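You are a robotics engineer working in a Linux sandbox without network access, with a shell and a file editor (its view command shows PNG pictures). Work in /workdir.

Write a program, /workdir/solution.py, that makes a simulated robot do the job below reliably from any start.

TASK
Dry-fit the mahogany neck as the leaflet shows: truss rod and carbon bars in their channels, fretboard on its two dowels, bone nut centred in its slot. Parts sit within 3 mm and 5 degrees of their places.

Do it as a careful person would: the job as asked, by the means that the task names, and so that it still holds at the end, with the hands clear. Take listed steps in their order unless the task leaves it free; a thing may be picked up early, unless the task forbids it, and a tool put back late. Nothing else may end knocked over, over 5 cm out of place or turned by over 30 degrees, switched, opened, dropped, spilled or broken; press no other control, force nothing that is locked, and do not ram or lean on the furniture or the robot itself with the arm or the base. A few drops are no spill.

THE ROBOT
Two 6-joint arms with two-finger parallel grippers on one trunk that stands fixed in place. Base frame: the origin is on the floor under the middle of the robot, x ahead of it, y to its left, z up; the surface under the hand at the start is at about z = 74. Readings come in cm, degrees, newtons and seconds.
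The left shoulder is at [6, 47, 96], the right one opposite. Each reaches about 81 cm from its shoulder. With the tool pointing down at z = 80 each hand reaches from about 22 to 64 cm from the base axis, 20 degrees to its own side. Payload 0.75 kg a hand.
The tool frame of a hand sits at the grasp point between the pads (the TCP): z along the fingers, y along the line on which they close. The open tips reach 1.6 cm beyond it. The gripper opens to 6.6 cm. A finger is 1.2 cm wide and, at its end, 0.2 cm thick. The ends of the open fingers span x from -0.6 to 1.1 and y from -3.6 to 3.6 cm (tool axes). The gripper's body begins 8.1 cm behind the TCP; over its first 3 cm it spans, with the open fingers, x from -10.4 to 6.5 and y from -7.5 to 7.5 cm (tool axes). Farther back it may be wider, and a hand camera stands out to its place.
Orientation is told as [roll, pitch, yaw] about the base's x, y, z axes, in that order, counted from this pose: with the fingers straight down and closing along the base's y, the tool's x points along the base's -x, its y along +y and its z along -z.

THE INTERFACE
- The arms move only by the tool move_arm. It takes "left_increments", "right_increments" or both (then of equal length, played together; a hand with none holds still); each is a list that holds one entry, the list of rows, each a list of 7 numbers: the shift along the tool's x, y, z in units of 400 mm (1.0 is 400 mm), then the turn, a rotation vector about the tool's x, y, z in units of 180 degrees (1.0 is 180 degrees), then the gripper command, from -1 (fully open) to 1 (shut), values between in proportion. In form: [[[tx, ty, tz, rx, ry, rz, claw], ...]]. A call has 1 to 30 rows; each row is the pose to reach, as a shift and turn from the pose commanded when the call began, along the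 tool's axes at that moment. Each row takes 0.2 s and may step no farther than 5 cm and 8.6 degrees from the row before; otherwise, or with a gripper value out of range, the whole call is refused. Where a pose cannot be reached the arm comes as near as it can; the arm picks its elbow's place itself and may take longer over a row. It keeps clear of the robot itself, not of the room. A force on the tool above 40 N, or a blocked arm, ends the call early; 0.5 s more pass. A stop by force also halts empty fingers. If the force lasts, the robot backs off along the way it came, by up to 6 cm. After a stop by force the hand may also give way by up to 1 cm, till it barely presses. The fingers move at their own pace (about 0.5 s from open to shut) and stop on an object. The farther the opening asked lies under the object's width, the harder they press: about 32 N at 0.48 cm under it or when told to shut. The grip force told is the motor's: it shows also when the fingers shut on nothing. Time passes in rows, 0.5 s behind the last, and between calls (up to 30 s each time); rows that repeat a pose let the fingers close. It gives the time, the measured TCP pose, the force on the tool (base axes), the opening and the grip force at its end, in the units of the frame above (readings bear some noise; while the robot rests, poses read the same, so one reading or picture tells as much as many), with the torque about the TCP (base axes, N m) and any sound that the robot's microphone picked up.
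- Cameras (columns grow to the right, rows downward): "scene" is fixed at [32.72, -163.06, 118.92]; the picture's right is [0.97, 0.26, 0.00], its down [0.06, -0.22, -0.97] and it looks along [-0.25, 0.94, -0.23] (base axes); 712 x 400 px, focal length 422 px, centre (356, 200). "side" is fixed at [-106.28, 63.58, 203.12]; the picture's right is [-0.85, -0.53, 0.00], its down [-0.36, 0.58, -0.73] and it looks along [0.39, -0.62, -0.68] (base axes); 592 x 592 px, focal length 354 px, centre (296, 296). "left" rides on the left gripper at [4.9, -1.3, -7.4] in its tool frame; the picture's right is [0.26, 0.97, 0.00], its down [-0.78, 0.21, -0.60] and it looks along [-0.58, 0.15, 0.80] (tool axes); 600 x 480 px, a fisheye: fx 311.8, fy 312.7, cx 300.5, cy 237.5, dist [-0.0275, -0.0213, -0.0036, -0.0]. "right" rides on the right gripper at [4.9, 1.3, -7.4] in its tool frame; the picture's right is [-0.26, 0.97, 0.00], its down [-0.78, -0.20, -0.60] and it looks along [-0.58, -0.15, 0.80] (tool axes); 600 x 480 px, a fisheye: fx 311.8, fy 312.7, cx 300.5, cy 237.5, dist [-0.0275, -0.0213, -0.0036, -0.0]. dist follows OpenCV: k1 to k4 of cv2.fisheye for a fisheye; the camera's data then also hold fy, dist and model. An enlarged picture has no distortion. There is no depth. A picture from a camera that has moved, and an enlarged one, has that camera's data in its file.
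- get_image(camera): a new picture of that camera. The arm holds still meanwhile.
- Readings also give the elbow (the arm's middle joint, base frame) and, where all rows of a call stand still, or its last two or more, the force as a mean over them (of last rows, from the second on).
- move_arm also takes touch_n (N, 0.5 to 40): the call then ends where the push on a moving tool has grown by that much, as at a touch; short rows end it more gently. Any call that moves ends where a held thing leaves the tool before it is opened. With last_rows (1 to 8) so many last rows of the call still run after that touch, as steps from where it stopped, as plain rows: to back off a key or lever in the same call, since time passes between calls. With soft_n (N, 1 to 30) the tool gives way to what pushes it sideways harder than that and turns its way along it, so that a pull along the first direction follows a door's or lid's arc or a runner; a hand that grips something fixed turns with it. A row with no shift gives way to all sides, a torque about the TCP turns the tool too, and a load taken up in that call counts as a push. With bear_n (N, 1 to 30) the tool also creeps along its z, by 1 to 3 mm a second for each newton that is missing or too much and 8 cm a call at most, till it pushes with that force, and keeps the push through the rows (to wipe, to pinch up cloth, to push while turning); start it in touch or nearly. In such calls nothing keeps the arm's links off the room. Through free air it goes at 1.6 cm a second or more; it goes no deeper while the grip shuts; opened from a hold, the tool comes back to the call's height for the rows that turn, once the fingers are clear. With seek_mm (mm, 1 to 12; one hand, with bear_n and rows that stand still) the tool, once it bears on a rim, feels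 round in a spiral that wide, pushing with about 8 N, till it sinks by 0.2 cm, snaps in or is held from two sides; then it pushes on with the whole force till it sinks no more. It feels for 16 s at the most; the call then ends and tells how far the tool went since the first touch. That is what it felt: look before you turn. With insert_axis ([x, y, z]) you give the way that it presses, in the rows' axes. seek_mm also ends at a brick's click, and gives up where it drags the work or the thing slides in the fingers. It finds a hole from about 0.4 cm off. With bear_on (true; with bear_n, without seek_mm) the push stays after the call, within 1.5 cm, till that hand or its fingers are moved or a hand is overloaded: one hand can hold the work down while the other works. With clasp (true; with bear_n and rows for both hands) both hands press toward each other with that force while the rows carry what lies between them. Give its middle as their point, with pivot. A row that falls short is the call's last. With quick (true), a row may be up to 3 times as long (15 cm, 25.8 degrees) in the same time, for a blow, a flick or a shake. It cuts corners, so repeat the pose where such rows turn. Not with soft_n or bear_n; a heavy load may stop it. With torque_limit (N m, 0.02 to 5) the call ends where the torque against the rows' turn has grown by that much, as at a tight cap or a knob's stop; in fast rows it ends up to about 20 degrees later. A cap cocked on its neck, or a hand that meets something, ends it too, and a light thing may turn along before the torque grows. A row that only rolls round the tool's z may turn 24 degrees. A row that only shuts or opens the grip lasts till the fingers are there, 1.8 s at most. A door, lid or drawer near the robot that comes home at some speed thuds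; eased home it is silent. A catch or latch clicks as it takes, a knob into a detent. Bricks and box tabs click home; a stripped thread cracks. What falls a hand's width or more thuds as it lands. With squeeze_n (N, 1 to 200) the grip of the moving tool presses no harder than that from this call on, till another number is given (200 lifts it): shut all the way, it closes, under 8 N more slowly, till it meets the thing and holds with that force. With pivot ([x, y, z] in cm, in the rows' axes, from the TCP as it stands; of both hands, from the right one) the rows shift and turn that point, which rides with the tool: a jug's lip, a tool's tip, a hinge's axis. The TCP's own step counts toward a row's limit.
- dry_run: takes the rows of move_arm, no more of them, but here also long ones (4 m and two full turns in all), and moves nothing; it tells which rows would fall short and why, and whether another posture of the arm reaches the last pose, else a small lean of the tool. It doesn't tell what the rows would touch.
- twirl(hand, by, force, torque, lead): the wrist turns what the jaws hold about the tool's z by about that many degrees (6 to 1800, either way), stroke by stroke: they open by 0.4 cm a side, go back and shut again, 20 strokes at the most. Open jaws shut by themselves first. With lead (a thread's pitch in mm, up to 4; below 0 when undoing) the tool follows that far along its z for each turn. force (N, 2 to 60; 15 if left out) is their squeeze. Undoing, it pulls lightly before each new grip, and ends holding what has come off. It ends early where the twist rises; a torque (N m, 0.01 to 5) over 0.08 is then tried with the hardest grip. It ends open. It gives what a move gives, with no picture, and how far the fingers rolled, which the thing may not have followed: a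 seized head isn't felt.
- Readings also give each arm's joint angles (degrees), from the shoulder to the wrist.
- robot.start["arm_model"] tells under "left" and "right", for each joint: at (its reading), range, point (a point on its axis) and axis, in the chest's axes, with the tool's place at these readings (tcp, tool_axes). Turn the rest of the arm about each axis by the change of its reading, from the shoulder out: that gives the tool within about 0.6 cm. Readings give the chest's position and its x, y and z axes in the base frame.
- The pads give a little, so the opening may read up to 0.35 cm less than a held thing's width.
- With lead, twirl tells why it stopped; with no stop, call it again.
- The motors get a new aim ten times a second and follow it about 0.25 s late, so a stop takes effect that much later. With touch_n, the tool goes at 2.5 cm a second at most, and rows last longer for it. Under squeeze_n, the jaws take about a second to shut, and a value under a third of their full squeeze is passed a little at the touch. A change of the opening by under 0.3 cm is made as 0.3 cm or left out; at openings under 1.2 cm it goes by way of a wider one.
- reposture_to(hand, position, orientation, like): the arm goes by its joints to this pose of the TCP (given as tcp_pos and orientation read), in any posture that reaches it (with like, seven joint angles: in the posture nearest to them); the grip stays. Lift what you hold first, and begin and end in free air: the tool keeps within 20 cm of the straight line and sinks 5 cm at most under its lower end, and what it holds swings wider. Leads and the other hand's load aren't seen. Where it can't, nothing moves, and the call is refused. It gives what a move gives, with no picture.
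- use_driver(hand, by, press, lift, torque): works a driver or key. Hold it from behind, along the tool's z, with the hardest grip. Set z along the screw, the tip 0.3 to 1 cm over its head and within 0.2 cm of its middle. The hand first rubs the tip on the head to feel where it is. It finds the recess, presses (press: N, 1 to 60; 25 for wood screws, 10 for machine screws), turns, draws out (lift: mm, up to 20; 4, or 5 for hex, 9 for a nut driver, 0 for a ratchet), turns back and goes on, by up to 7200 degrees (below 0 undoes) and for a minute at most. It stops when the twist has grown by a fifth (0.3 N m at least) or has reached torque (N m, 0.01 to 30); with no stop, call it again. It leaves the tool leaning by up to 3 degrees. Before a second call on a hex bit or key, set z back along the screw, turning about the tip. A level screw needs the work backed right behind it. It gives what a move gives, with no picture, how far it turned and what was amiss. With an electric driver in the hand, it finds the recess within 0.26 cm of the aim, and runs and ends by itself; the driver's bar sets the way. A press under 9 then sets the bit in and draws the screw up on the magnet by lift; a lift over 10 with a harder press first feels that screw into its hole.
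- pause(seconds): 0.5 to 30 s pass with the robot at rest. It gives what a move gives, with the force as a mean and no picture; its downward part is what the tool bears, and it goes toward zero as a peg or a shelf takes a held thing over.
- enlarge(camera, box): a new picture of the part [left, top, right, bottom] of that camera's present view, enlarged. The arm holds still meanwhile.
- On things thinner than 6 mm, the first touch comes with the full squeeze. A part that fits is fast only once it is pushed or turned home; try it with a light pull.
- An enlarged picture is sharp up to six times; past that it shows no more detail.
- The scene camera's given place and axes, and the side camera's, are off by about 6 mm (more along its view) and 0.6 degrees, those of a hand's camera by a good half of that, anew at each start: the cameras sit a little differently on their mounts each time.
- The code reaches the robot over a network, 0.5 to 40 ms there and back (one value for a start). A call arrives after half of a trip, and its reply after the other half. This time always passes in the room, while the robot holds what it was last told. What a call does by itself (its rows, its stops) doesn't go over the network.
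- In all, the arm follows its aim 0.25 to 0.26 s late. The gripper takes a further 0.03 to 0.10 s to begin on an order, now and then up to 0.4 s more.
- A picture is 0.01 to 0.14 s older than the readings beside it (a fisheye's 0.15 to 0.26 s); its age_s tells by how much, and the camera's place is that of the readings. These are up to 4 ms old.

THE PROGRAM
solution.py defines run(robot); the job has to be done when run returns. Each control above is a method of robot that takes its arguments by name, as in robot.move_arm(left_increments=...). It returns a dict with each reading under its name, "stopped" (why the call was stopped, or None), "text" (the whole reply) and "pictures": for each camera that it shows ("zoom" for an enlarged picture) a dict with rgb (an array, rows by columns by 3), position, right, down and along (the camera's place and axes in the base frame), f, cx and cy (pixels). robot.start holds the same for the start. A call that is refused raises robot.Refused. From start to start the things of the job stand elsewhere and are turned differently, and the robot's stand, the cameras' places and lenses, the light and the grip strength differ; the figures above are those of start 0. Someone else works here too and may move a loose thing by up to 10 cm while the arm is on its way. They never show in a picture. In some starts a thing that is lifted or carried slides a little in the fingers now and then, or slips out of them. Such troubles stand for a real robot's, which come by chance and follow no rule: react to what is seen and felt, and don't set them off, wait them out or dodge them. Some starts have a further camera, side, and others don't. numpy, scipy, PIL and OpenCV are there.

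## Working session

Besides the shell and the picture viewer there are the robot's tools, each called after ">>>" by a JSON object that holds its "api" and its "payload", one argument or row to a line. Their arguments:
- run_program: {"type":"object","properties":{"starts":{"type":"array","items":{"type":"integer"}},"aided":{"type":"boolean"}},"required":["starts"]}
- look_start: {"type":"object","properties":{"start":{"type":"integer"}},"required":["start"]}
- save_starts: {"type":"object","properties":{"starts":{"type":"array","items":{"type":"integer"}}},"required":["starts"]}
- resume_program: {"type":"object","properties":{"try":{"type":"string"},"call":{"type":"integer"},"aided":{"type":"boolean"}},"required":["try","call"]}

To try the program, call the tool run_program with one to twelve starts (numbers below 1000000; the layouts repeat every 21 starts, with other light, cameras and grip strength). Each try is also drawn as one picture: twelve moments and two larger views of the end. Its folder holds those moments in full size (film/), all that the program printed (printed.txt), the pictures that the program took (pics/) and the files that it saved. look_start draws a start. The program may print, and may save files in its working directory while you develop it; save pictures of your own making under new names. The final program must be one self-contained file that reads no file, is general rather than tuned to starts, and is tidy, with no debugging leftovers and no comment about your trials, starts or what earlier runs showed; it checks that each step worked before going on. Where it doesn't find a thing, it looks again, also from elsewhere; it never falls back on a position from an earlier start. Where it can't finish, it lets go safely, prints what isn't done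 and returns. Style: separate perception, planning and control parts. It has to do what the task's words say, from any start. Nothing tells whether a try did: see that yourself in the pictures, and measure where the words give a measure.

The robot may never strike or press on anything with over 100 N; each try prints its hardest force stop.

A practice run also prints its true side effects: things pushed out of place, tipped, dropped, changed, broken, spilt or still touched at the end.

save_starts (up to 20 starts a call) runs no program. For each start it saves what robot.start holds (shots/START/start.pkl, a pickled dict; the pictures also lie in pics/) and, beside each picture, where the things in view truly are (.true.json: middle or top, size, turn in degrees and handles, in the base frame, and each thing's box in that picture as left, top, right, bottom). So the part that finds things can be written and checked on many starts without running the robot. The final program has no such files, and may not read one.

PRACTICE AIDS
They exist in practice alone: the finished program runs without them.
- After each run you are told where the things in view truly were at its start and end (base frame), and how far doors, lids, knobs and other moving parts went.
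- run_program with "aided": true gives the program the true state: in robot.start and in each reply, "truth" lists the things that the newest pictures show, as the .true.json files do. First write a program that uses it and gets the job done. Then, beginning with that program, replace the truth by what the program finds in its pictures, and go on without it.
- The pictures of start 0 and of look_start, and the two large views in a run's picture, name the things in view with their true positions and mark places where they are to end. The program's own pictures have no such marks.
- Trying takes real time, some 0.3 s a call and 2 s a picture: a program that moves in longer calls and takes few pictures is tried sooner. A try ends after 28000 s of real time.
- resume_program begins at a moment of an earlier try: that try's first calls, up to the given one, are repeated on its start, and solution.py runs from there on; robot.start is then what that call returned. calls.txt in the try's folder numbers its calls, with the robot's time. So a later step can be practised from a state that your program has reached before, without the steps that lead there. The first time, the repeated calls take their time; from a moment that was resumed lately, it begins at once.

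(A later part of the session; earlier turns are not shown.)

```bash
cd /workdir; ls; wc -l src/*; cat src/00_head.py src/10_geometry.py
```

```text
__pycache__
att.py
brief.sh
build.py
c.sh
d.sh
det.py
detall.sh
dev.py
devlib.py
exp
hooks.py
log.sh
mock.py
mockall.sh
mont.py
pics
plot.py
refit.py
runs
shots
show.py
slips.py
solution.py
src
src_bak_025
src_bak_031
src_bak_034
src_bak_035
src_bak_036
src_bak_037
src_bak_038
src_bak_039
src_bak_042
src_bak_043
src_bak_043b
src_bak_044
start0
sub.py
v
    26 src/00_head.py
   184 src/10_geometry.py
   270 src/20_models.py
   207 src/25_parts.py
   393 src/30_perception.py
   126 src/40_calibration.py
   404 src/50_planning.py
   184 src/60_control.py
   341 src/70_workshop.py
   526 src/80_job.py
  2661 total
"""Dry-fits a guitar neck: truss rod, two carbon bars, two dowels, fretboard and nut.

The parts of this file, in order: geometry, models, perception, calibration, planning, control, job.
Lengths are in cm and angles in radians. Poses are 4 x 4 matrices. Unless said otherwise they are in
the neck frame: origin on the bench under the middle of the neck, y from heel to head, z up.
"""
import itertools
from contextlib import suppress
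from dataclasses import dataclass, replace, field
from functools import cached_property

import cv2
import numpy as np
from scipy.linalg import block_diag
from scipy.ndimage import gaussian_filter1d, map_coordinates, maximum_filter, maximum_filter1d, uniform_filter1d
from scipy.spatial import ConvexHull
from scipy.spatial.transform import Rotation
from scipy.stats import siegelslopes


class Trouble(Exception):
    """A step that did not work out."""


class OutOfReach(Trouble):
    """A step that no hand can take."""
# ======================================================================================================
# Geometry
# ======================================================================================================
X, Y, Z = np.eye(3)
DEG = np.pi / 180
UPRIGHT, HALF_TURN, UPSIDE_DOWN = np.eye(3), np.diag([-1.0, -1, 1]), np.diag([-1.0, 1, -1])


def norm(vectors):
    return np.linalg.norm(vectors, axis=-1)


def unit(vectors):
    return vectors / np.maximum(norm(vectors), 1e-12)[..., None]


def dot(a, b):
    return np.sum(a * b, axis=-1)


def turn(angle, axis):
    """Rotation matrices for one angle or an array of them."""
    vectors = np.asarray(angle, float)[..., None] * axis
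    return Rotation.from_rotvec(vectors.reshape(-1, 3)).as_matrix().reshape(*vectors.shape, 3)


def rotvec(rotations):
    return Rotation.from_matrix(rotations.reshape(-1, 3, 3)).as_rotvec().reshape(rotations.shape[:-1])


def pose(position=(0, 0, 0), rotation=np.eye(3)):
    position = np.asarray(position, float)
    result = np.zeros(np.broadcast_shapes(position.shape[:-1], rotation.shape[:-2]) + (4, 4))
    result[..., :3, :3], result[..., :3, 3], result[..., 3, 3] = rotation, position, 1
    return result


def frame(position, *axes):
    """A pose from three rounded axes."""
    return pose(position, Rotation.from_matrix(np.transpose(axes)).as_matrix())


def origin(poses):
    return poses[..., :3, 3]


def inverse(poses):
    back = np.swapaxes(poses[..., :3, :3], -1, -2)
    return pose(-dot(back, origin(poses)[..., None, :]), back)


def carry(poses, points):
    """Maps points (n x 3) through one pose or through each of many."""
    return np.asarray(points, float) @ np.swapaxes(poses[..., :3, :3], -1, -2) + origin(poses)[..., None, :]


def point(poses, local):
    return carry(poses, [local])[..., 0, :]


def shifted(poses, shift):
    return pose(shift) @ poses


def twisted(poses, twist, pivot):
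    """Shifts by twist[:3] and turns by the rotation vector twist[3:] about the pivot."""
    twist = np.asarray(twist, float)
    rotation = turn(1.0, twist[..., 3:])
    return pose(pivot - dot(rotation, np.asarray(pivot)[..., None, :]) + twist[..., :3], rotation) @ poses


def twist_between(start, end, pivot):
    motion = end @ inverse(start)
    moved = dot(motion[..., :3, :3], np.asarray(pivot)[..., None, :]) + origin(motion)
    return np.concatenate([moved - pivot, rotvec(motion[..., :3, :3])], axis=-1)


def between(start, end, step, angle, pivot=None):
    """Even steps from one pose (left out) to another, with the pivot on a straight line."""
    pivot = origin(start) if pivot is None else pivot
    twist = twist_between(start, end, pivot)
    way = norm(twist[:3]) + norm(twist[3:]) * norm(origin(start) - pivot)
    count = int(np.ceil(max(way / step, norm(twist[3:]) / angle, 1)))
    return twisted(start, np.outer(np.arange(1, count + 1) / count, twist), pivot)


def levelled(place):
    """The part of a pose's rotation that is about the vertical."""
    return turn(np.arctan2(-place[0, 1], place[1, 1]), Z)


def point_slopes(levers):
    """How points at these levers from the pivot move with a small twist: three rows for each."""
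    return np.vstack([np.hstack([np.eye(3), np.cross(lever, np.eye(3))]) for lever in levers])


def repivoted(covariance, shift):
    """The covariance of a twist, when its pivot is shifted."""
    change = np.vstack([point_slopes([shift]), np.eye(6)[3:]])
    return change @ covariance @ change.T


def spread(shift, angle):
    """The six standard deviations of a twist; either half may be one number or three."""
    return np.concatenate([np.broadcast_to(shift, 3), np.broadcast_to(angle, 3) * DEG])


class Solid:
    """A convex body."""

    def __init__(self, corners):
        self.corners = np.array(corners, float)
        planes = ConvexHull(self.corners).equations
        self.planes = planes[np.unique(planes.round(4) + 0.0, axis=0, return_index=True)[1]]

    def at(self, place):
        moved = object.__new__(Solid)
        moved.corners, moved.planes = carry(place, self.corners), self.planes @ inverse(place)
        return moved

    def grown(self, margin):
        larger = object.__new__(Solid)
        larger.corners, larger.planes = self.corners, self.planes - (0, 0, 0, margin)
        return larger

    def heights(self, points):
        return points @ self.planes[:, :3].T + self.planes[:, 3]

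    def distance(self, points):
        """A lower bound of each point's distance; negative inside."""
        return self.heights(points).max(axis=-1)

    def hides(self, eye, points, grow):
        """Tells for each point whether the sight line to it passes through the body."""
        near, far = self.heights(eye) - grow, self.heights(points) - grow
        cut = near / np.where(near == far, 1e-12, near - far)
        enters = np.where(near > 0, np.where(far < 0, cut, 1), 0).max(axis=-1)
        leaves = np.where((near <= 0) & (far > 0), cut, 1).min(axis=-1)
        return enters < leaves

    def ridges(self):
        """Yields each edge's two ends and the normals of the two faces that meet there."""
        touches = abs(self.heights(self.corners)) < 1e-3
        for faces in itertools.combinations(range(len(self.planes)), 2):
            ends = self.corners[touches[:, faces].all(axis=1)]
            if len(ends) == 2:
                yield ends[0], ends[1], self.planes[faces, :3]

    def wires(self, step):
        """Points along the edges."""
        return np.vstack([np.linspace(a, b, int(norm(b - a) / step) + 2) for a, b, _ in self.ridges()])


def box(xs, ys, zs):
    return Solid(list(itertools.product(xs, ys, zs)))


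def stick(width, ys, height, bevel):
    """A bar along y whose long edges are bevelled."""
    return Solid([(sx * (width / 2 - dx), y, sz * (height / 2 - dz)) for sx in (-1, 1) for sz in (-1, 1) for y in ys
                  for dx, dz in ((bevel, 0), (0, bevel))])


def slab(outline, zs):
    """A body that is symmetric in x, from its half widths along y."""
    return Solid([(side * x, y, z) for x, y in outline for side in (-1, 1) for z in zs])


def cylinder(radius, ends, axis, sides=12):
    rim = turn(np.arange(sides) * 2 * np.pi / sides, axis) @ (X * radius / np.cos(np.pi / sides) ** 0.5)
    return Solid(np.vstack([rim + end * axis for end in ends]))


def underpinned(solid):
    """A body together with the space under it."""
    return Solid(np.vstack([solid.corners, solid.corners * (1, 1, 0)]))


def clearance(points, solids):
    """The least distance from the points to the solids, as far as it is under 3 cm."""
    points = points.reshape(-1, 3)
    low, high = points.min(axis=0) - 3, points.max(axis=0) + 3
    near = (s for s in solids if np.all(s.corners.max(axis=0) > low) and np.all(s.corners.min(axis=0) < high))
    return min((solid.distance(points).min() for solid in near), default=3.0)
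```

```bash
cd /workdir; cat src/20_models.py src/25_parts.py
```

```text
# ======================================================================================================
# Models: the shapes of the neck, the parts and the gripper, and the edges that a camera can see on them
# ======================================================================================================
# A contrast holds weights on log red, green and blue; the weighted sum is higher on an edge's inner side.
LIGHT = np.array([0.55, 0.4, 0.05])
DARK = -LIGHT
SOOT = np.array([-1.0, 0.0, 0.8])
BLUE = np.array([-0.6, 0.0, 0.6])
PALE = np.array([-1.0, 0.0, 1.1])
ANY = np.zeros(3)
BLACK, AZURE, WHITE, BROWN = range(4)
EDGE = np.dtype([("point", float, 3), ("tangent", float, 3), ("inward", float, 3), ("contrast", float, 3),
                 ("faces", float, (2, 3)), ("spacing", float)])


def edge_samples(points, tangent, inward, contrast, faces, spacing):
    samples = np.zeros(len(points), EDGE)
    for name, value in zip(EDGE.names, (points, tangent, inward, contrast, faces, spacing)):
        samples[name] = value
    return samples


def line(start, end, inward, contrast, faces=(Z, -Z)):
    """Samples of a straight edge, each with the spacing at which it is needed.

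    The edge shows where just one of its two faces looks at the camera; by default it always does.
    """
    start, way = np.array(start, float), np.subtract(end, start)
    count = 2 ** int(np.ceil(np.log2(max(norm(way) / 0.2, 4 if norm(way) > 0.3 else 2))))
    index = np.arange(1, count)
    spacing = np.maximum(norm(way), 1.5) * (index & -index) / count
    return edge_samples(start + np.outer(index / count, way), unit(way), inward, contrast, faces, spacing)


def ring(centre, radius, contrast):
    index = np.arange(1, 17)
    out = turn(index * np.pi / 8, Z) @ X
    return edge_samples(centre + radius * out, np.cross(Z, out), -out, contrast, (Z, -Z), 0.3 * (index & -index))


def rectangle(xs, ys, z, contrast):
    corners = np.array([(xs[i], ys[j], z) for i, j in ((0, 0), (1, 0), (1, 1), (0, 1))])
    return np.concatenate([line(a, b, unit(corners.mean(axis=0) - (a + b) / 2), contrast)
                           for a, b in zip(corners, np.roll(corners, -1, axis=0))])


def silhouette(solid, contrast):
    return np.concatenate([line(a, b, -unit(faces.sum(axis=0)), contrast, faces) for a, b, faces in solid.ridges()])


def creases(solid):
    """The edges between two faces that are both in sight."""
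    return np.concatenate([line(a, b, unit(faces[0] - faces[1]), ANY, faces * [[1], [-1]]) for a, b, faces in solid.ridges()])


def mirrored(edges):
    """The edges together with their mirror image in x."""
    twin = edges.copy()
    for name in ("point", "tangent", "inward", "faces"):
        twin[name][..., 0] *= -1
    return np.concatenate([edges, twin])


def probes(colour, weight, xs, ys, zs=(0,)):
    """Points at which a colour speaks for a shape (weight above 0) or against it: x, y, z, colour, weight."""
    points = np.array(list(itertools.product(xs, ys, zs)), float)
    return np.column_stack([points, np.tile((colour, weight / len(points)), (len(points), 1))])


def streak(colour, start, end, flank, z=0):
    """Probes for a coloured line along y with none of that colour beside it or beyond its ends."""
    along, beyond = np.linspace(start + 0.2, end - 0.2, int(np.clip((end - start) * 4, 6, 90))), (0.6, 0.9, 1.2)
    return np.vstack([probes(colour, 1, [0], along, [z]), probes(colour, -0.8, (-flank, flank), along, [z]),
                      probes(colour, -0.4, [0], [*np.subtract(start, beyond), *np.add(end, beyond)], [z])])


@dataclass(eq=False)
class Shape:
    """A rigid thing, with its stances: each way in which it can lie, and the probes for it as it lies so.

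    Its outline may look too wide or too narrow by its fuzz, and is sampled a gap of pixels apart.
    If it has a tint, that contrast is high just inside its ends.
    """
    solids: list
    edges: np.ndarray
    stances: list = ()
    axis: np.ndarray = field(default_factory=lambda: Y)
    fuzz: float = 0.04
    gap: float = 9.0
    tint: np.ndarray = None

    @property
    def corners(self):
        return np.vstack([solid.corners for solid in self.solids])

    @property
    def size(self):
        return np.ptp(self.corners, axis=0)

    @cached_property
    def wires(self):
        return np.vstack([solid.wires(min(0.7, self.size.max() / 8)) for solid in self.solids])

    def solids_at(self, place):
        return [solid.at(place) for solid in self.solids]


NECK_TOP, HEAD_TOP, JIG_TOP, CLAMP_TOP = 3.1, 2.34, 0.89, 2.03
HEEL, NUT_SLOT = -32.05, (14.96, 15.59)
NECK_OUTLINE = ((2.9, HEEL), (2.15, 16.35))
HEAD_OUTLINE = ((2.2, 16.35), (2.34, 17.14), (3.715, 19.88), (3.15, 30.3), (1.5, 32.05))
ROD_CHANNEL_END, POCKET_END = 11.02, -28.76
BAR_CHANNEL_X, BAR_CHANNEL_Y = 1.15, (-26.65, 9.52)
DOWEL_HOLES = ((1.25, -29.21), (1.25, 13.15))
TUNER_HOLES = tuple(itertools.product((-2.01, 2.01), (21.375, 25.2, 29.03)))
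CLAMPS = (((2.835, 4.275), (-27.08, -23.06)), ((2.28, 3.735), (7.92, 11.93)), ((-4.275, -2.835), (-27.08, -23.06)),
          ((-3.735, -2.28), (7.92, 11.93)), ((-2.19, 2.19), (-33.41, HEEL)), ((-1.5, 1.5), (32.07, 33.8)))
BENCH_X, BENCH_Y = (-23.5, 40.0), (-39.0, 36.0)


def neck_shape():
    jig = box((-5, 5), (-34.04, 34.04), (0, JIG_TOP))
    solids = [jig, slab(NECK_OUTLINE, (JIG_TOP, NECK_TOP)), slab(HEAD_OUTLINE[1:], (JIG_TOP, HEAD_TOP))]
    solids += [box(xs, ys, (JIG_TOP, CLAMP_TOP)) for xs, ys in CLAMPS]
    rim = NECK_TOP - 0.02
    half = [line((*NECK_OUTLINE[0], rim), (*NECK_OUTLINE[1], rim), -X, LIGHT),
            line((0.525, HEEL, rim), (0.525, POCKET_END, rim), X, LIGHT),
            line((0.335, POCKET_END, rim), (0.335, ROD_CHANNEL_END, rim), X, LIGHT),
            line((0.525, HEEL, rim), (2.9, HEEL, rim), Y, ANY),
            rectangle((BAR_CHANNEL_X - 0.295, BAR_CHANNEL_X + 0.295), BAR_CHANNEL_Y, rim, DARK)]
    half += [line((*a, HEAD_TOP), (*b, HEAD_TOP), -X, LIGHT) for a, b in zip(HEAD_OUTLINE[1:3], HEAD_OUTLINE[2:4])]
    edges = [mirrored(np.concatenate(half)), silhouette(jig, DARK),
             line((-0.335, ROD_CHANNEL_END, rim), (0.335, ROD_CHANNEL_END, rim), Y, LIGHT)]
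    edges += [line((-2, y, rim), (2, y, rim), side * Y, LIGHT) for y, side in zip((*NUT_SLOT, 16.35), (-1, 1, -1))]
    edges += [rectangle(xs, ys, CLAMP_TOP - 0.02, LIGHT) for xs, ys in CLAMPS]
    edges += [ring((*hole, rim), 0.32, DARK) for hole in DOWEL_HOLES]
    edges += [ring((*hole, HEAD_TOP), 0.49, DARK) for hole in TUNER_HOLES]
    return Shape(solids, np.concatenate(edges), fuzz=0.001)


def plain_shape(solid, contrast, marks):
    return Shape([solid], silhouette(solid, contrast), [(UPRIGHT, marks)])


def rod_shape(width, height):
    """Only the blue sleeve has edges to go by: the metal ends mirror what is around them."""
    sleeve, x, z = (-16.75, 20.0), width / 2, height / 2
    body, brass = stick(width, sleeve, height, 0.1), cylinder(0.45, (-21.4, -18.4), Y)
    ends = [stick(width, ys, height, 0.1) for ys in ((-18.4, sleeve[0]), (sleeve[1], 21.4))]
    edges = silhouette(body, BLUE)
    edges = [edges[abs(edges["tangent"] @ Y) > 0.9]]
    for y, inward in zip(sleeve, (Y, -Y)):
        edges.append(line((0.03 - x, y, z), (x - 0.03, y, z), inward, BLUE, (Z, 0 * Z)))
        edges.append(mirrored(line((x, y, 0.05 - z), (x, y, z - 0.05), inward, BLUE, (X, 0 * X))))
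    marks = np.vstack([streak(AZURE, *sleeve, 0.9), probes(BROWN, 0.2, [0], np.linspace(-21, -18.8, 8))])
    return Shape([body, *ends, brass], np.concatenate(edges), [(UPRIGHT, marks)], tint=BLUE)


BOARD_LENGTH, SCALE_LENGTH, DOTS_X = 47.0, 63.6, 1.22
BOARD_Y = NUT_SLOT[0] - BOARD_LENGTH / 2


def board_half_width(y):
    return np.interp(y, (-BOARD_LENGTH / 2, BOARD_LENGTH / 2), (2.9, 2.15))


def board_shape():
    body = slab([(board_half_width(y), y) for y in (-BOARD_LENGTH / 2, BOARD_LENGTH / 2)], (-0.3, 0.3))
    frets = BOARD_LENGTH / 2 - SCALE_LENGTH * (1 - 2 ** (-np.arange(23) / 12))
    fields = (frets[:-1] + frets[1:]) / 2
    dots = fields[[2, 4, 6, 8, 11, 14, 16, 18]]
    edges = [silhouette(body, ANY), ring((0.22, fields[11], 0.3), 0.29, DARK)]
    edges += [ring((x, y - BOARD_Y, 0.3), 0.35, DARK) for x, y in DOWEL_HOLES]
    edges += [ring((DOTS_X, y, 0.3), 0.29, DARK) for y in dots]
    for y, side in itertools.product(frets[1:], (-1, 1)):
        edges.append(line((-2, y + side * 0.045, 0.3), (2, y + side * 0.045, 0.3), -side * Y, DARK))
    marks = [probes(BLACK, 1.3, [DOTS_X], dots, [0.3]), probes(BLACK, -1.3, [DOTS_X], [*(dots - 1), *(dots + 1)], [0.3])]
    return Shape([body], np.concatenate(edges), [(UPRIGHT, np.vstack(marks))])


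def rest_shape(half_width, spans, top):
    """Two cross bars on a low spine."""
    bars = [box((-half_width, half_width), ys, (0, top)) for ys in (spans, np.negative(spans))]
    across, middle = np.linspace(-half_width + 0.4, half_width - 0.4, 20), np.mean(spans)
    along = np.linspace(2 - middle, middle - 2, 12)
    marks = [probes(BROWN, 1, across, (-middle, middle), [1.2]),
             probes(BROWN, -1, across, np.outer((-1, 1), (middle - 2, middle + 2)).ravel(), [1.2]),
             probes(BROWN, 0.6, (-0.8, 0.8), along, [0.6]), probes(BROWN, -0.6, (-1.6, 1.6), along, [0.6])]
    solids = [*bars, box((-1.1, 1.1), (-middle, middle), (0, 0.65))]
    return Shape(solids, np.concatenate([silhouette(solid, -BLUE) for solid in solids]), [(UPRIGHT, np.vstack(marks))])


def block_shape():
    inner, outer = np.linspace(-4, 4, 9), (-5.3, 5.3)
    marks = [probes(BROWN, 1, inner, inner, [0.6]), probes(BROWN, -0.5, inner, outer, [0.6]),
             probes(BROWN, -0.5, outer, inner, [0.6])]
    return plain_shape(box((-4.5, 4.5), (-4.5, 4.5), (-1, 1)), -BLUE, np.vstack(marks))


def dowel_shape():
    heights = (-0.6, -0.2, 0.2, 0.6)
    marks = [probes(BLACK, 1, [0], [0], heights), probes(BLACK, -0.6, (-0.8, 0.8), [0], heights),
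             probes(BLACK, -0.6, [0], (-0.8, 0.8), heights), probes(BLACK, -0.3, [0], [0], (1.6, 2.0))]
    body = Solid(np.vstack([cylinder(0.3, (-0.825, 0.825), Z).corners, cylinder(0.225, (-0.9, 0.9), Z).corners]))
    stances = [(UPRIGHT, np.vstack(marks)), (turn(np.pi / 2, X), streak(BLACK, -0.9, 0.9, 0.9))]
    return Shape([body], silhouette(body, SOOT), stances, Z, gap=4.5)


def nut_shape():
    body = box((-0.25, 0.25), (-2.15, 2.15), (-0.6, 0.6))
    stances = [(attitude, streak(WHITE, -2.15, 2.15, 1.2, top)) for attitude, top in ((UPRIGHT, 0.5), (turn(np.pi / 2, Y), 0.2))]
    return Shape([body], np.concatenate([silhouette(body, PALE), creases(body)]), stances, gap=6)


NECK, BOARD, DOWEL, NUT, BLOCK = neck_shape(), board_shape(), dowel_shape(), nut_shape(), block_shape()
ROD, LYING_ROD = rod_shape(0.6, 0.9), rod_shape(0.9, 0.6)
BAR = plain_shape(stick(0.5, (-18, 18), 0.6, 0.04), SOOT, streak(BLACK, -18, 18, 0.8))
BARE_NECK = Shape(NECK.solids, NECK.edges[(NECK.edges["point"][:, 2] > CLAMP_TOP) | (abs(NECK.edges["tangent"] @ Y) > 0.7)],
                  fuzz=NECK.fuzz)
NECK_SURROUND = Shape(NECK.solids, NECK.edges[(NECK.edges["point"][:, 2] < CLAMP_TOP) | (NECK.edges["point"][:, 1] > 17)],
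                      fuzz=NECK.fuzz)
BOARD_SPAN = 14.0
ROD_REST, BOARD_REST = rest_shape(5.6, (12, 14), 1.6), rest_shape(3.45, (BOARD_SPAN - 0.8, BOARD_SPAN + 0.8), 1.4)

BENCH = box((-100, 100), (-100, 100), (-5, 0))
HARDWARE_TRAY = [box((-20, 16), (-70, BENCH_Y[0]), (0, 2)), box((-20, 16), (-70, -40.5), (0, 4.5))]


def leaflet_solid(ends):
    """The standing leaflet, from the two ends of its foot."""
    along = unit(ends[1] - ends[0])
    back = np.cross(along, Z)
    return Solid([end + side * 1.5 * along + depth * back + z * Z for end, side in zip(ends, (-1, 1))
                  for depth, z in ((-0.3, 0), (10.5, 27.5), (15, 27.5), (22, 0))])


# The robot's own deck, in the base frame.
DECK = box((-30, 16.5), (-62, 62), (75, 84.5))

# The gripper, in its tool frame. The fingers are given shut, the one on the side of +y.
TIP_X, TIP_Z, FULL_OPENING = (-0.16, 0.85), 1.6, 6.6
TIP = np.array([np.mean(TIP_X), 0, TIP_Z])
FINGER = (Solid([(x, y, z) for xs, ys, z in ((TIP_X, (0, 0.16), TIP_Z), ((-1.55, 1.7), (0.33, 2.0), -2.6))
                 for x in xs for y in ys]),
          Solid([(x, y, z) for xs, ys, z in (((-1.55, 1.7), (0.33, 2.0), -2.6), ((-2.3, 2.9), (0.5, 2.7), -4.6),
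                                             ((-3.2, 2.6), (0.8, 2.9), -8.1)) for x in xs for y in ys]))
PALM = (box((-3.2, 2.6), (-7.5, 7.5), (-11, -8.1)), box((-3.8, 3.8), (-3.8, 3.8), (-21, -11)),
        box((-10.4, -3), (-2.6, 2.6), (-14.5, -9.5)))
LENS_HOUSING = box((2.6, 6.5), (-2.8, 2.8), (-10.5, -7.0))
OTHER_SIDE = pose(rotation=np.diag([1.0, -1, 1]))


def finger_places(opening):
    return pose((0, opening / 2, 0)), OTHER_SIDE @ pose((0, opening / 2, 0))


def finger_solids(opening):
    return [solid.at(place) for place in finger_places(opening) for solid in FINGER]


def fingertip_edges(opening):
    """The outline that the hand's own camera sees of both fingertips."""
    edges = []
    for side in (-1, 1):
        back, front = (np.array([x, side * opening / 2, TIP_Z]) for x in TIP_X)
        outer = front + (0, side * 0.162, 0)
        edges += [line(back, front, side * Y, DARK), line(front, outer, -X, DARK),
                  line(outer, outer + (0.22, side * 0.553, -1.2), -side * Y - X, DARK),
                  line(back, back + (-0.495, side * 0.125, -1.5), side * Y, DARK)]
    return np.concatenate(edges)
# ======================================================================================================
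# The parts: where each belongs, how it can lie, and how it can be gripped
# ======================================================================================================
POINTING_DOWN = np.array([[0, 1, 0], [1, 0, 0], [0, 0, -1.0]])
GRASP = np.dtype([("tool", float, (4, 4)), ("width", float), ("cost", float)])


def signed(*values):
    return (0, *values, *np.negative(values))


def pinches(shape, headings, depth, pitches, offsets=(0,), rolls=(0,), corner=1.0, cost=0.0, lever=1.0, tipping=False):
    """Grasps from above, in the part's frame.

    The pads close along x turned by the heading. A point of the tips' edge, from their middle (corner 0)
    to their lower corner (1), lies so deep under the part's top and so far along y from its centre.
    If the part tips between rolled pads, they are centred on it as it then stands.
    """
    table = np.array(list(itertools.product(headings, pitches, rolls, offsets)), float)
    heading, pitch, roll = table[:, :3].T * DEG
    rotation = turn(heading, Z) @ POINTING_DOWN @ turn(roll, X) @ turn(pitch, Y)
    centres, solid = table[:, 3:] * Y, shape.solids[0]
    slopes = rotation[..., 1] * (1, 1, 0) @ solid.planes[:, :3].T
    width = 2 * (-solid.heights(centres) / np.maximum(slopes, 1e-6)).min(axis=1)
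    edge = TIP - np.outer(np.clip(rotation[:, 2, 0] * 4, -1, 1), X) * corner * np.ptp(TIP_X) / 2
    height = shape.size[2] / 2 - depth - width / 2 * abs(np.sin(roll)) * (not tipping)
    centres = centres - tipping * (shape.size[2] - depth) * rotation[:, 2:, 1] * rotation[..., 1] * (1, 1, 0)
    grasps = np.zeros(len(table), GRASP)
    grasps["tool"] = pose(centres + np.outer(height, Z) - dot(rotation, edge[:, None]), rotation)
    grasps["width"] = width
    grasps["cost"] = cost + pitch ** 2 + (roll / 0.14) ** 2 + (table[:, 3] / lever) ** 2
    return grasps[grasps["width"] < FULL_OPENING - 0.35]


def lying_pinches(shape, headings, depth):
    """Grasps from above for a small part that has fallen over."""
    fallen = pose(rotation=shape.stances[1][0])
    grasps = pinches(Shape(shape.solids_at(fallen), shape.edges), headings, depth, signed(15, 30, 42, 52), rolls=signed(4))
    grasps["tool"] = inverse(fallen) @ grasps["tool"]
    return grasps


def corner_pinches(shape, roll):
    """Grasps across either diagonal of a long part, with the hand rolled by some degrees."""
    level = pinches(shape, (0, 180), 0.87, signed(10, 20, 30, 38, 45), signed(1.5, 3), lever=2.5)
    grasps = np.concatenate([level, level])
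    grasps["tool"] = np.concatenate([pose(rotation=turn(side * roll * DEG, Y)) @ level["tool"] for side in (-1, 1)])
    grasps["width"] += 0.1
    return grasps


@dataclass(eq=False)
class Kind:
    """A kind of part.

    It sinks by `seat` into its goal, and gets in if its marks are within their slack. It is offered leaning by
    `lean` degrees and short of its stop by `backoff`; the stop lies `onward`, or else at the end that goes in first.
    If its groove is open at one end, it can lie in there as far from the stop as its `play`.
    If it has flat sides, the pads turn it flush with them, and it may go in rolled by one of its `cants`.
    It is rocked `across` its groove, or in circles if it has none. It is pushed with up to `firmness` newtons, and
    counts as seated within its tolerance. If a transfer costs more than its ease, it is better moved to another
    place first; its rough grasps are good only for that.
    """
    name: str
    shape: Shape
    goals: list
    seat: float
    marks: list
    slack: list
    grasps: np.ndarray
    symmetries: np.ndarray
    yaws: np.ndarray
    tilts: np.ndarray
    lean: float = 0.0
    backoff: float = 0.0
    play: float = 0.0
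    onward: np.ndarray = None
    cants: tuple = (0,)
    across: tuple = (1, 0, 0)
    firmness: float = 16.0
    tolerance: tuple = (0.3, 0.3)
    ease: float = 4.0
    rough_grasps: tuple = ()

    @property
    def long(self):
        return bool(self.shape.size.max() > 10)

    @property
    def doubt(self):
        """How far off a guess of its pose may be."""
        return spread(0.3, 1.0 if self.long else 5.0)

    @property
    def looseness(self):
        """How far off a guess of its pose in the fingers may be, in the tool's axes."""
        return spread((0.3, 0.08, 0.3), (2, 4, 2)) if self.long else spread((0.15, 0.04, 0.15), (1, 10, 1))

    @property
    def slips(self):
        """Twists in the tool frame by which it may have slid between the pads, the smallest first."""
        steps = (signed(0.7, 1.4), signed(1.5, 3, 5, 8)) if self.long else (signed(0.5), signed(12, 25, 40))
        twists = [np.array([along, 0, 0, 0, pitch * DEG, yaw * DEG])
                  for along, pitch, yaw in itertools.product(*steps, signed(2, 4) if self is BOARD_KIND else (0,))]
        return sorted(twists, key=lambda twist: abs(twist[0]) + abs(twist[3:]).sum() * self.shape.size.max() / 2)[1:]


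def part_kinds():
    """The parts in the leaflet's order."""
    pitches, alone, slight = signed(10, 20, 30, 38, 45, 50), pose()[None], np.arange(-4, 4.1, 0.5)
    rod = Kind("truss rod", ROD, [pose((0, ROD_CHANNEL_END - 21.4, NECK_TOP - 0.45))], 0.9,
               [(0, -18.4, -0.45), (0, 21.4, -0.45)], [(0.025, 0.08, 0.08), (0.1, 0.1, 0.25)],
               pinches(ROD, (0, 180), 0.48, pitches, signed(1, 2, 3), signed(4, 8), lever=2.5, tipping=True),
               alone, np.arange(360), slight, lean=2.5, backoff=0.4, play=4.0, onward=Y, cants=signed(4, 8),
               tolerance=(0.25, 0.25))
    bar = Kind("carbon bar", BAR, [pose((x, np.mean(BAR_CHANNEL_Y), NECK_TOP - 0.3)) for x in (BAR_CHANNEL_X, -BAR_CHANNEL_X)],
               0.6, [(0, -18, -0.3), (0, 18, -0.3)], [(0.025, 0.08, 0.08), (0.1, 0.1, 0.25)],
               pinches(BAR, (0, 180), 0.32, pitches, signed(2, 4, 6, 8, 10), signed(4, 8), lever=8, tipping=True),
               alone, np.arange(-90, 90), slight, lean=2.5, backoff=0.3, cants=signed(4, 8))
    rolled = pose(rotation=np.concatenate([turn(np.arange(0, 360, 10) * DEG, Z) @ end for end in (UPRIGHT, UPSIDE_DOWN)]))
    dowel = Kind("dowel", DOWEL, [pose((*hole, NECK_TOP - 0.3)) for hole in DOWEL_HOLES], 1.2,
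                 [(0, 0, -0.9), (0, 0, 0.9)], [(0.03, 0.03, 0.12), (0.07, 0.07, 0.12)],
                 np.concatenate([pinches(DOWEL, [0], 0.6, signed(10, 20, 30, 38, 45, 50, 55), corner=0.5),
                                 pinches(DOWEL, [0], 0.35, (-50, -45, -40, 40, 45, 50), corner=-0.4, cost=1.5)]),
                 rolled, np.arange(0, 180, 20), np.zeros(1), across=(0, 0, 0), firmness=32,
                 rough_grasps=[lying_pinches(DOWEL, [0], 0.46)])
    deep = [pinches(BOARD, (0, 180), min(1.3, 1.7 - 6 * np.sin(roll * DEG)), signed(10, 20, 30),
                    signed(4, 7, 10, 17) if roll < 9 else signed(3, 6, 9), (roll, -roll), lever=12)
            for roll in (1, 4, 6, 8, 10, 11.5, 13)]
    board = Kind("fretboard", BOARD, [pose((0, BOARD_Y, NECK_TOP + 0.3))], 0.6,
                 [*((x, y - BOARD_Y, -0.3) for x, y in DOWEL_HOLES), (-2.5, 0, -0.3)],
                 [(0.03, 0.03, 0.08), (0.08, 0.08, 0.25), (0.2, 0.2, 0.15)],
                 pinches(BOARD, (0, 180), 0.5, pitches, signed(1, 2, 3), signed(3, 5), lever=2.5),
                 alone, np.arange(360), 2 * slight, lean=1.3, across=(0, 0, 0), ease=2.5,
                 rough_grasps=[*deep, pinches(BOARD, (0, 180), 0.38, signed(10, 20, 30), signed(4, 8), signed(3, 5), cost=1, lever=12)])
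    turned = pose(rotation=np.array([UPRIGHT, HALF_TURN, UPSIDE_DOWN, HALF_TURN @ UPSIDE_DOWN]))
    nut = Kind("nut", NUT, [pose((0, np.mean(NUT_SLOT), NECK_TOP + 0.3), turn(np.pi / 2, Z))], 0.3,
               [(0, -2.15, -0.6), (0, 2.15, -0.6), (0, 0, 0.6)], [(0.08, 0.035, 0.08)] * 2 + [(0.15, 0.06, 0.1)],
               np.concatenate([pinches(NUT, [0], 0.28, (*pitches, 54, -54), signed(0.8, 1.5), signed(4, 8, 12), lever=2, tipping=True),
                               pinches(NUT, [0], 0.28, (-54, -50, 50, 54), (-1.5, 1.5), (-16.5, 16.5), lever=2, tipping=True),
                               pinches(NUT, [90], 0.35, pitches, corner=0.6, cost=1.5),
                               pinches(NUT, [90], 0.4, (-50, -45, -40, 40, 45, 50), corner=-0.62, cost=4)]),
               turned, np.arange(0, 180, 5), np.arange(-40, 41, 5), backoff=0.2, onward=-Y, cants=signed(4, 8, 12, 16.5),
               across=(0, 1, 0), firmness=4, tolerance=(0.2, 0.3), rough_grasps=[lying_pinches(NUT, (0, 90), 0.38)])
    return rod, bar, dowel, board, nut


KINDS = ROD_KIND, BAR_KIND, DOWEL_KIND, BOARD_KIND, NUT_KIND = part_kinds()
ROD_ON_ITS_SIDE = replace(ROD_KIND, shape=LYING_ROD, grasps=corner_pinches(LYING_ROD, 43), cants=(0,))
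BOARD_BY_ITS_HEEL = replace(BOARD_KIND, rough_grasps=(), grasps=pinches(
    BOARD, (0, 180), 0.5, signed(10, 20, 30), (-21.0, -21.6, -22.2, -22.7), signed(6, 8, 10, 11.5, 13), lever=8))


@dataclass(eq=False)
class Part:
    """One part, with its pose as far as known, its earlier one while it is looked for, and its goal once it is seated.

    While it is held: its pose in the tool frame, its width between the pads, and where it was taken from.
    It is stubborn if pressing did not bring it home. It is to be gripped higher than usual by its lift.
    """
    kind: Kind
    place: np.ndarray = None
    goal: np.ndarray = None
    hold: np.ndarray = None
    width: float = None
    home: np.ndarray = None
    earlier: np.ndarray = None
    stubborn: bool = False
    lift: float = 0.0

    @property
    def shape(self):
        return self.kind.shape

    @property
    def fallen(self):
        return not self.kind.long and abs(self.place[2, 2]) < 0.5

    @property
    def overhang(self):
        """How far its far end may droop while it is held off its middle."""
        return 0.15 * max(0.0, abs(point(inverse(self.hold), TIP) @ self.shape.axis) - 3) * (self.kind is BOARD_KIND)

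    def nearest(self, goal):
        """Of the poses that are equivalent to a goal, the one that is most like its own."""
        goals = goal @ self.kind.symmetries
        return goals[norm(twist_between(self.place, goals, origin(goal))[:, 3:]).argmin()]

    def engages(self, goal):
        """Tells whether it is partly in its seat, where it may be pressed and slid home."""
        offsets = carry(self.place, self.kind.marks) - carry(goal, self.kind.marks)
        return offsets[:, 2].min() < self.kind.seat - 0.12 and np.all(abs(offsets[:, :2]) < (0.45, 0.45 + self.kind.play))


def toppled(goal):
    """Poses in which a dowel may lie beside its hole."""
    return [pose(origin(goal) + 0.6 * (Z + heading @ X), heading @ turn(np.pi / 2, Y)) for heading in turn(np.arange(0, 360, 30) * DEG, Z)]


def lies_on_rest(board):
    return abs(board[2, 3] - BOARD_REST.size[2] - 0.3) < 0.35 and board[2, 2] > np.cos(9 * DEG)


def nut_is_askew(offsets):
    """Tells from its marks' offsets whether the nut leans away from the fretboard, or stands on the far rim of its slot."""
    foot = offsets[:2].mean(axis=0)
    return offsets[2, 1] - foot[1] > 0.13 or offsets[:2, 1].max() > (0.15 if foot[2] > 0.18 else 0.3)
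```

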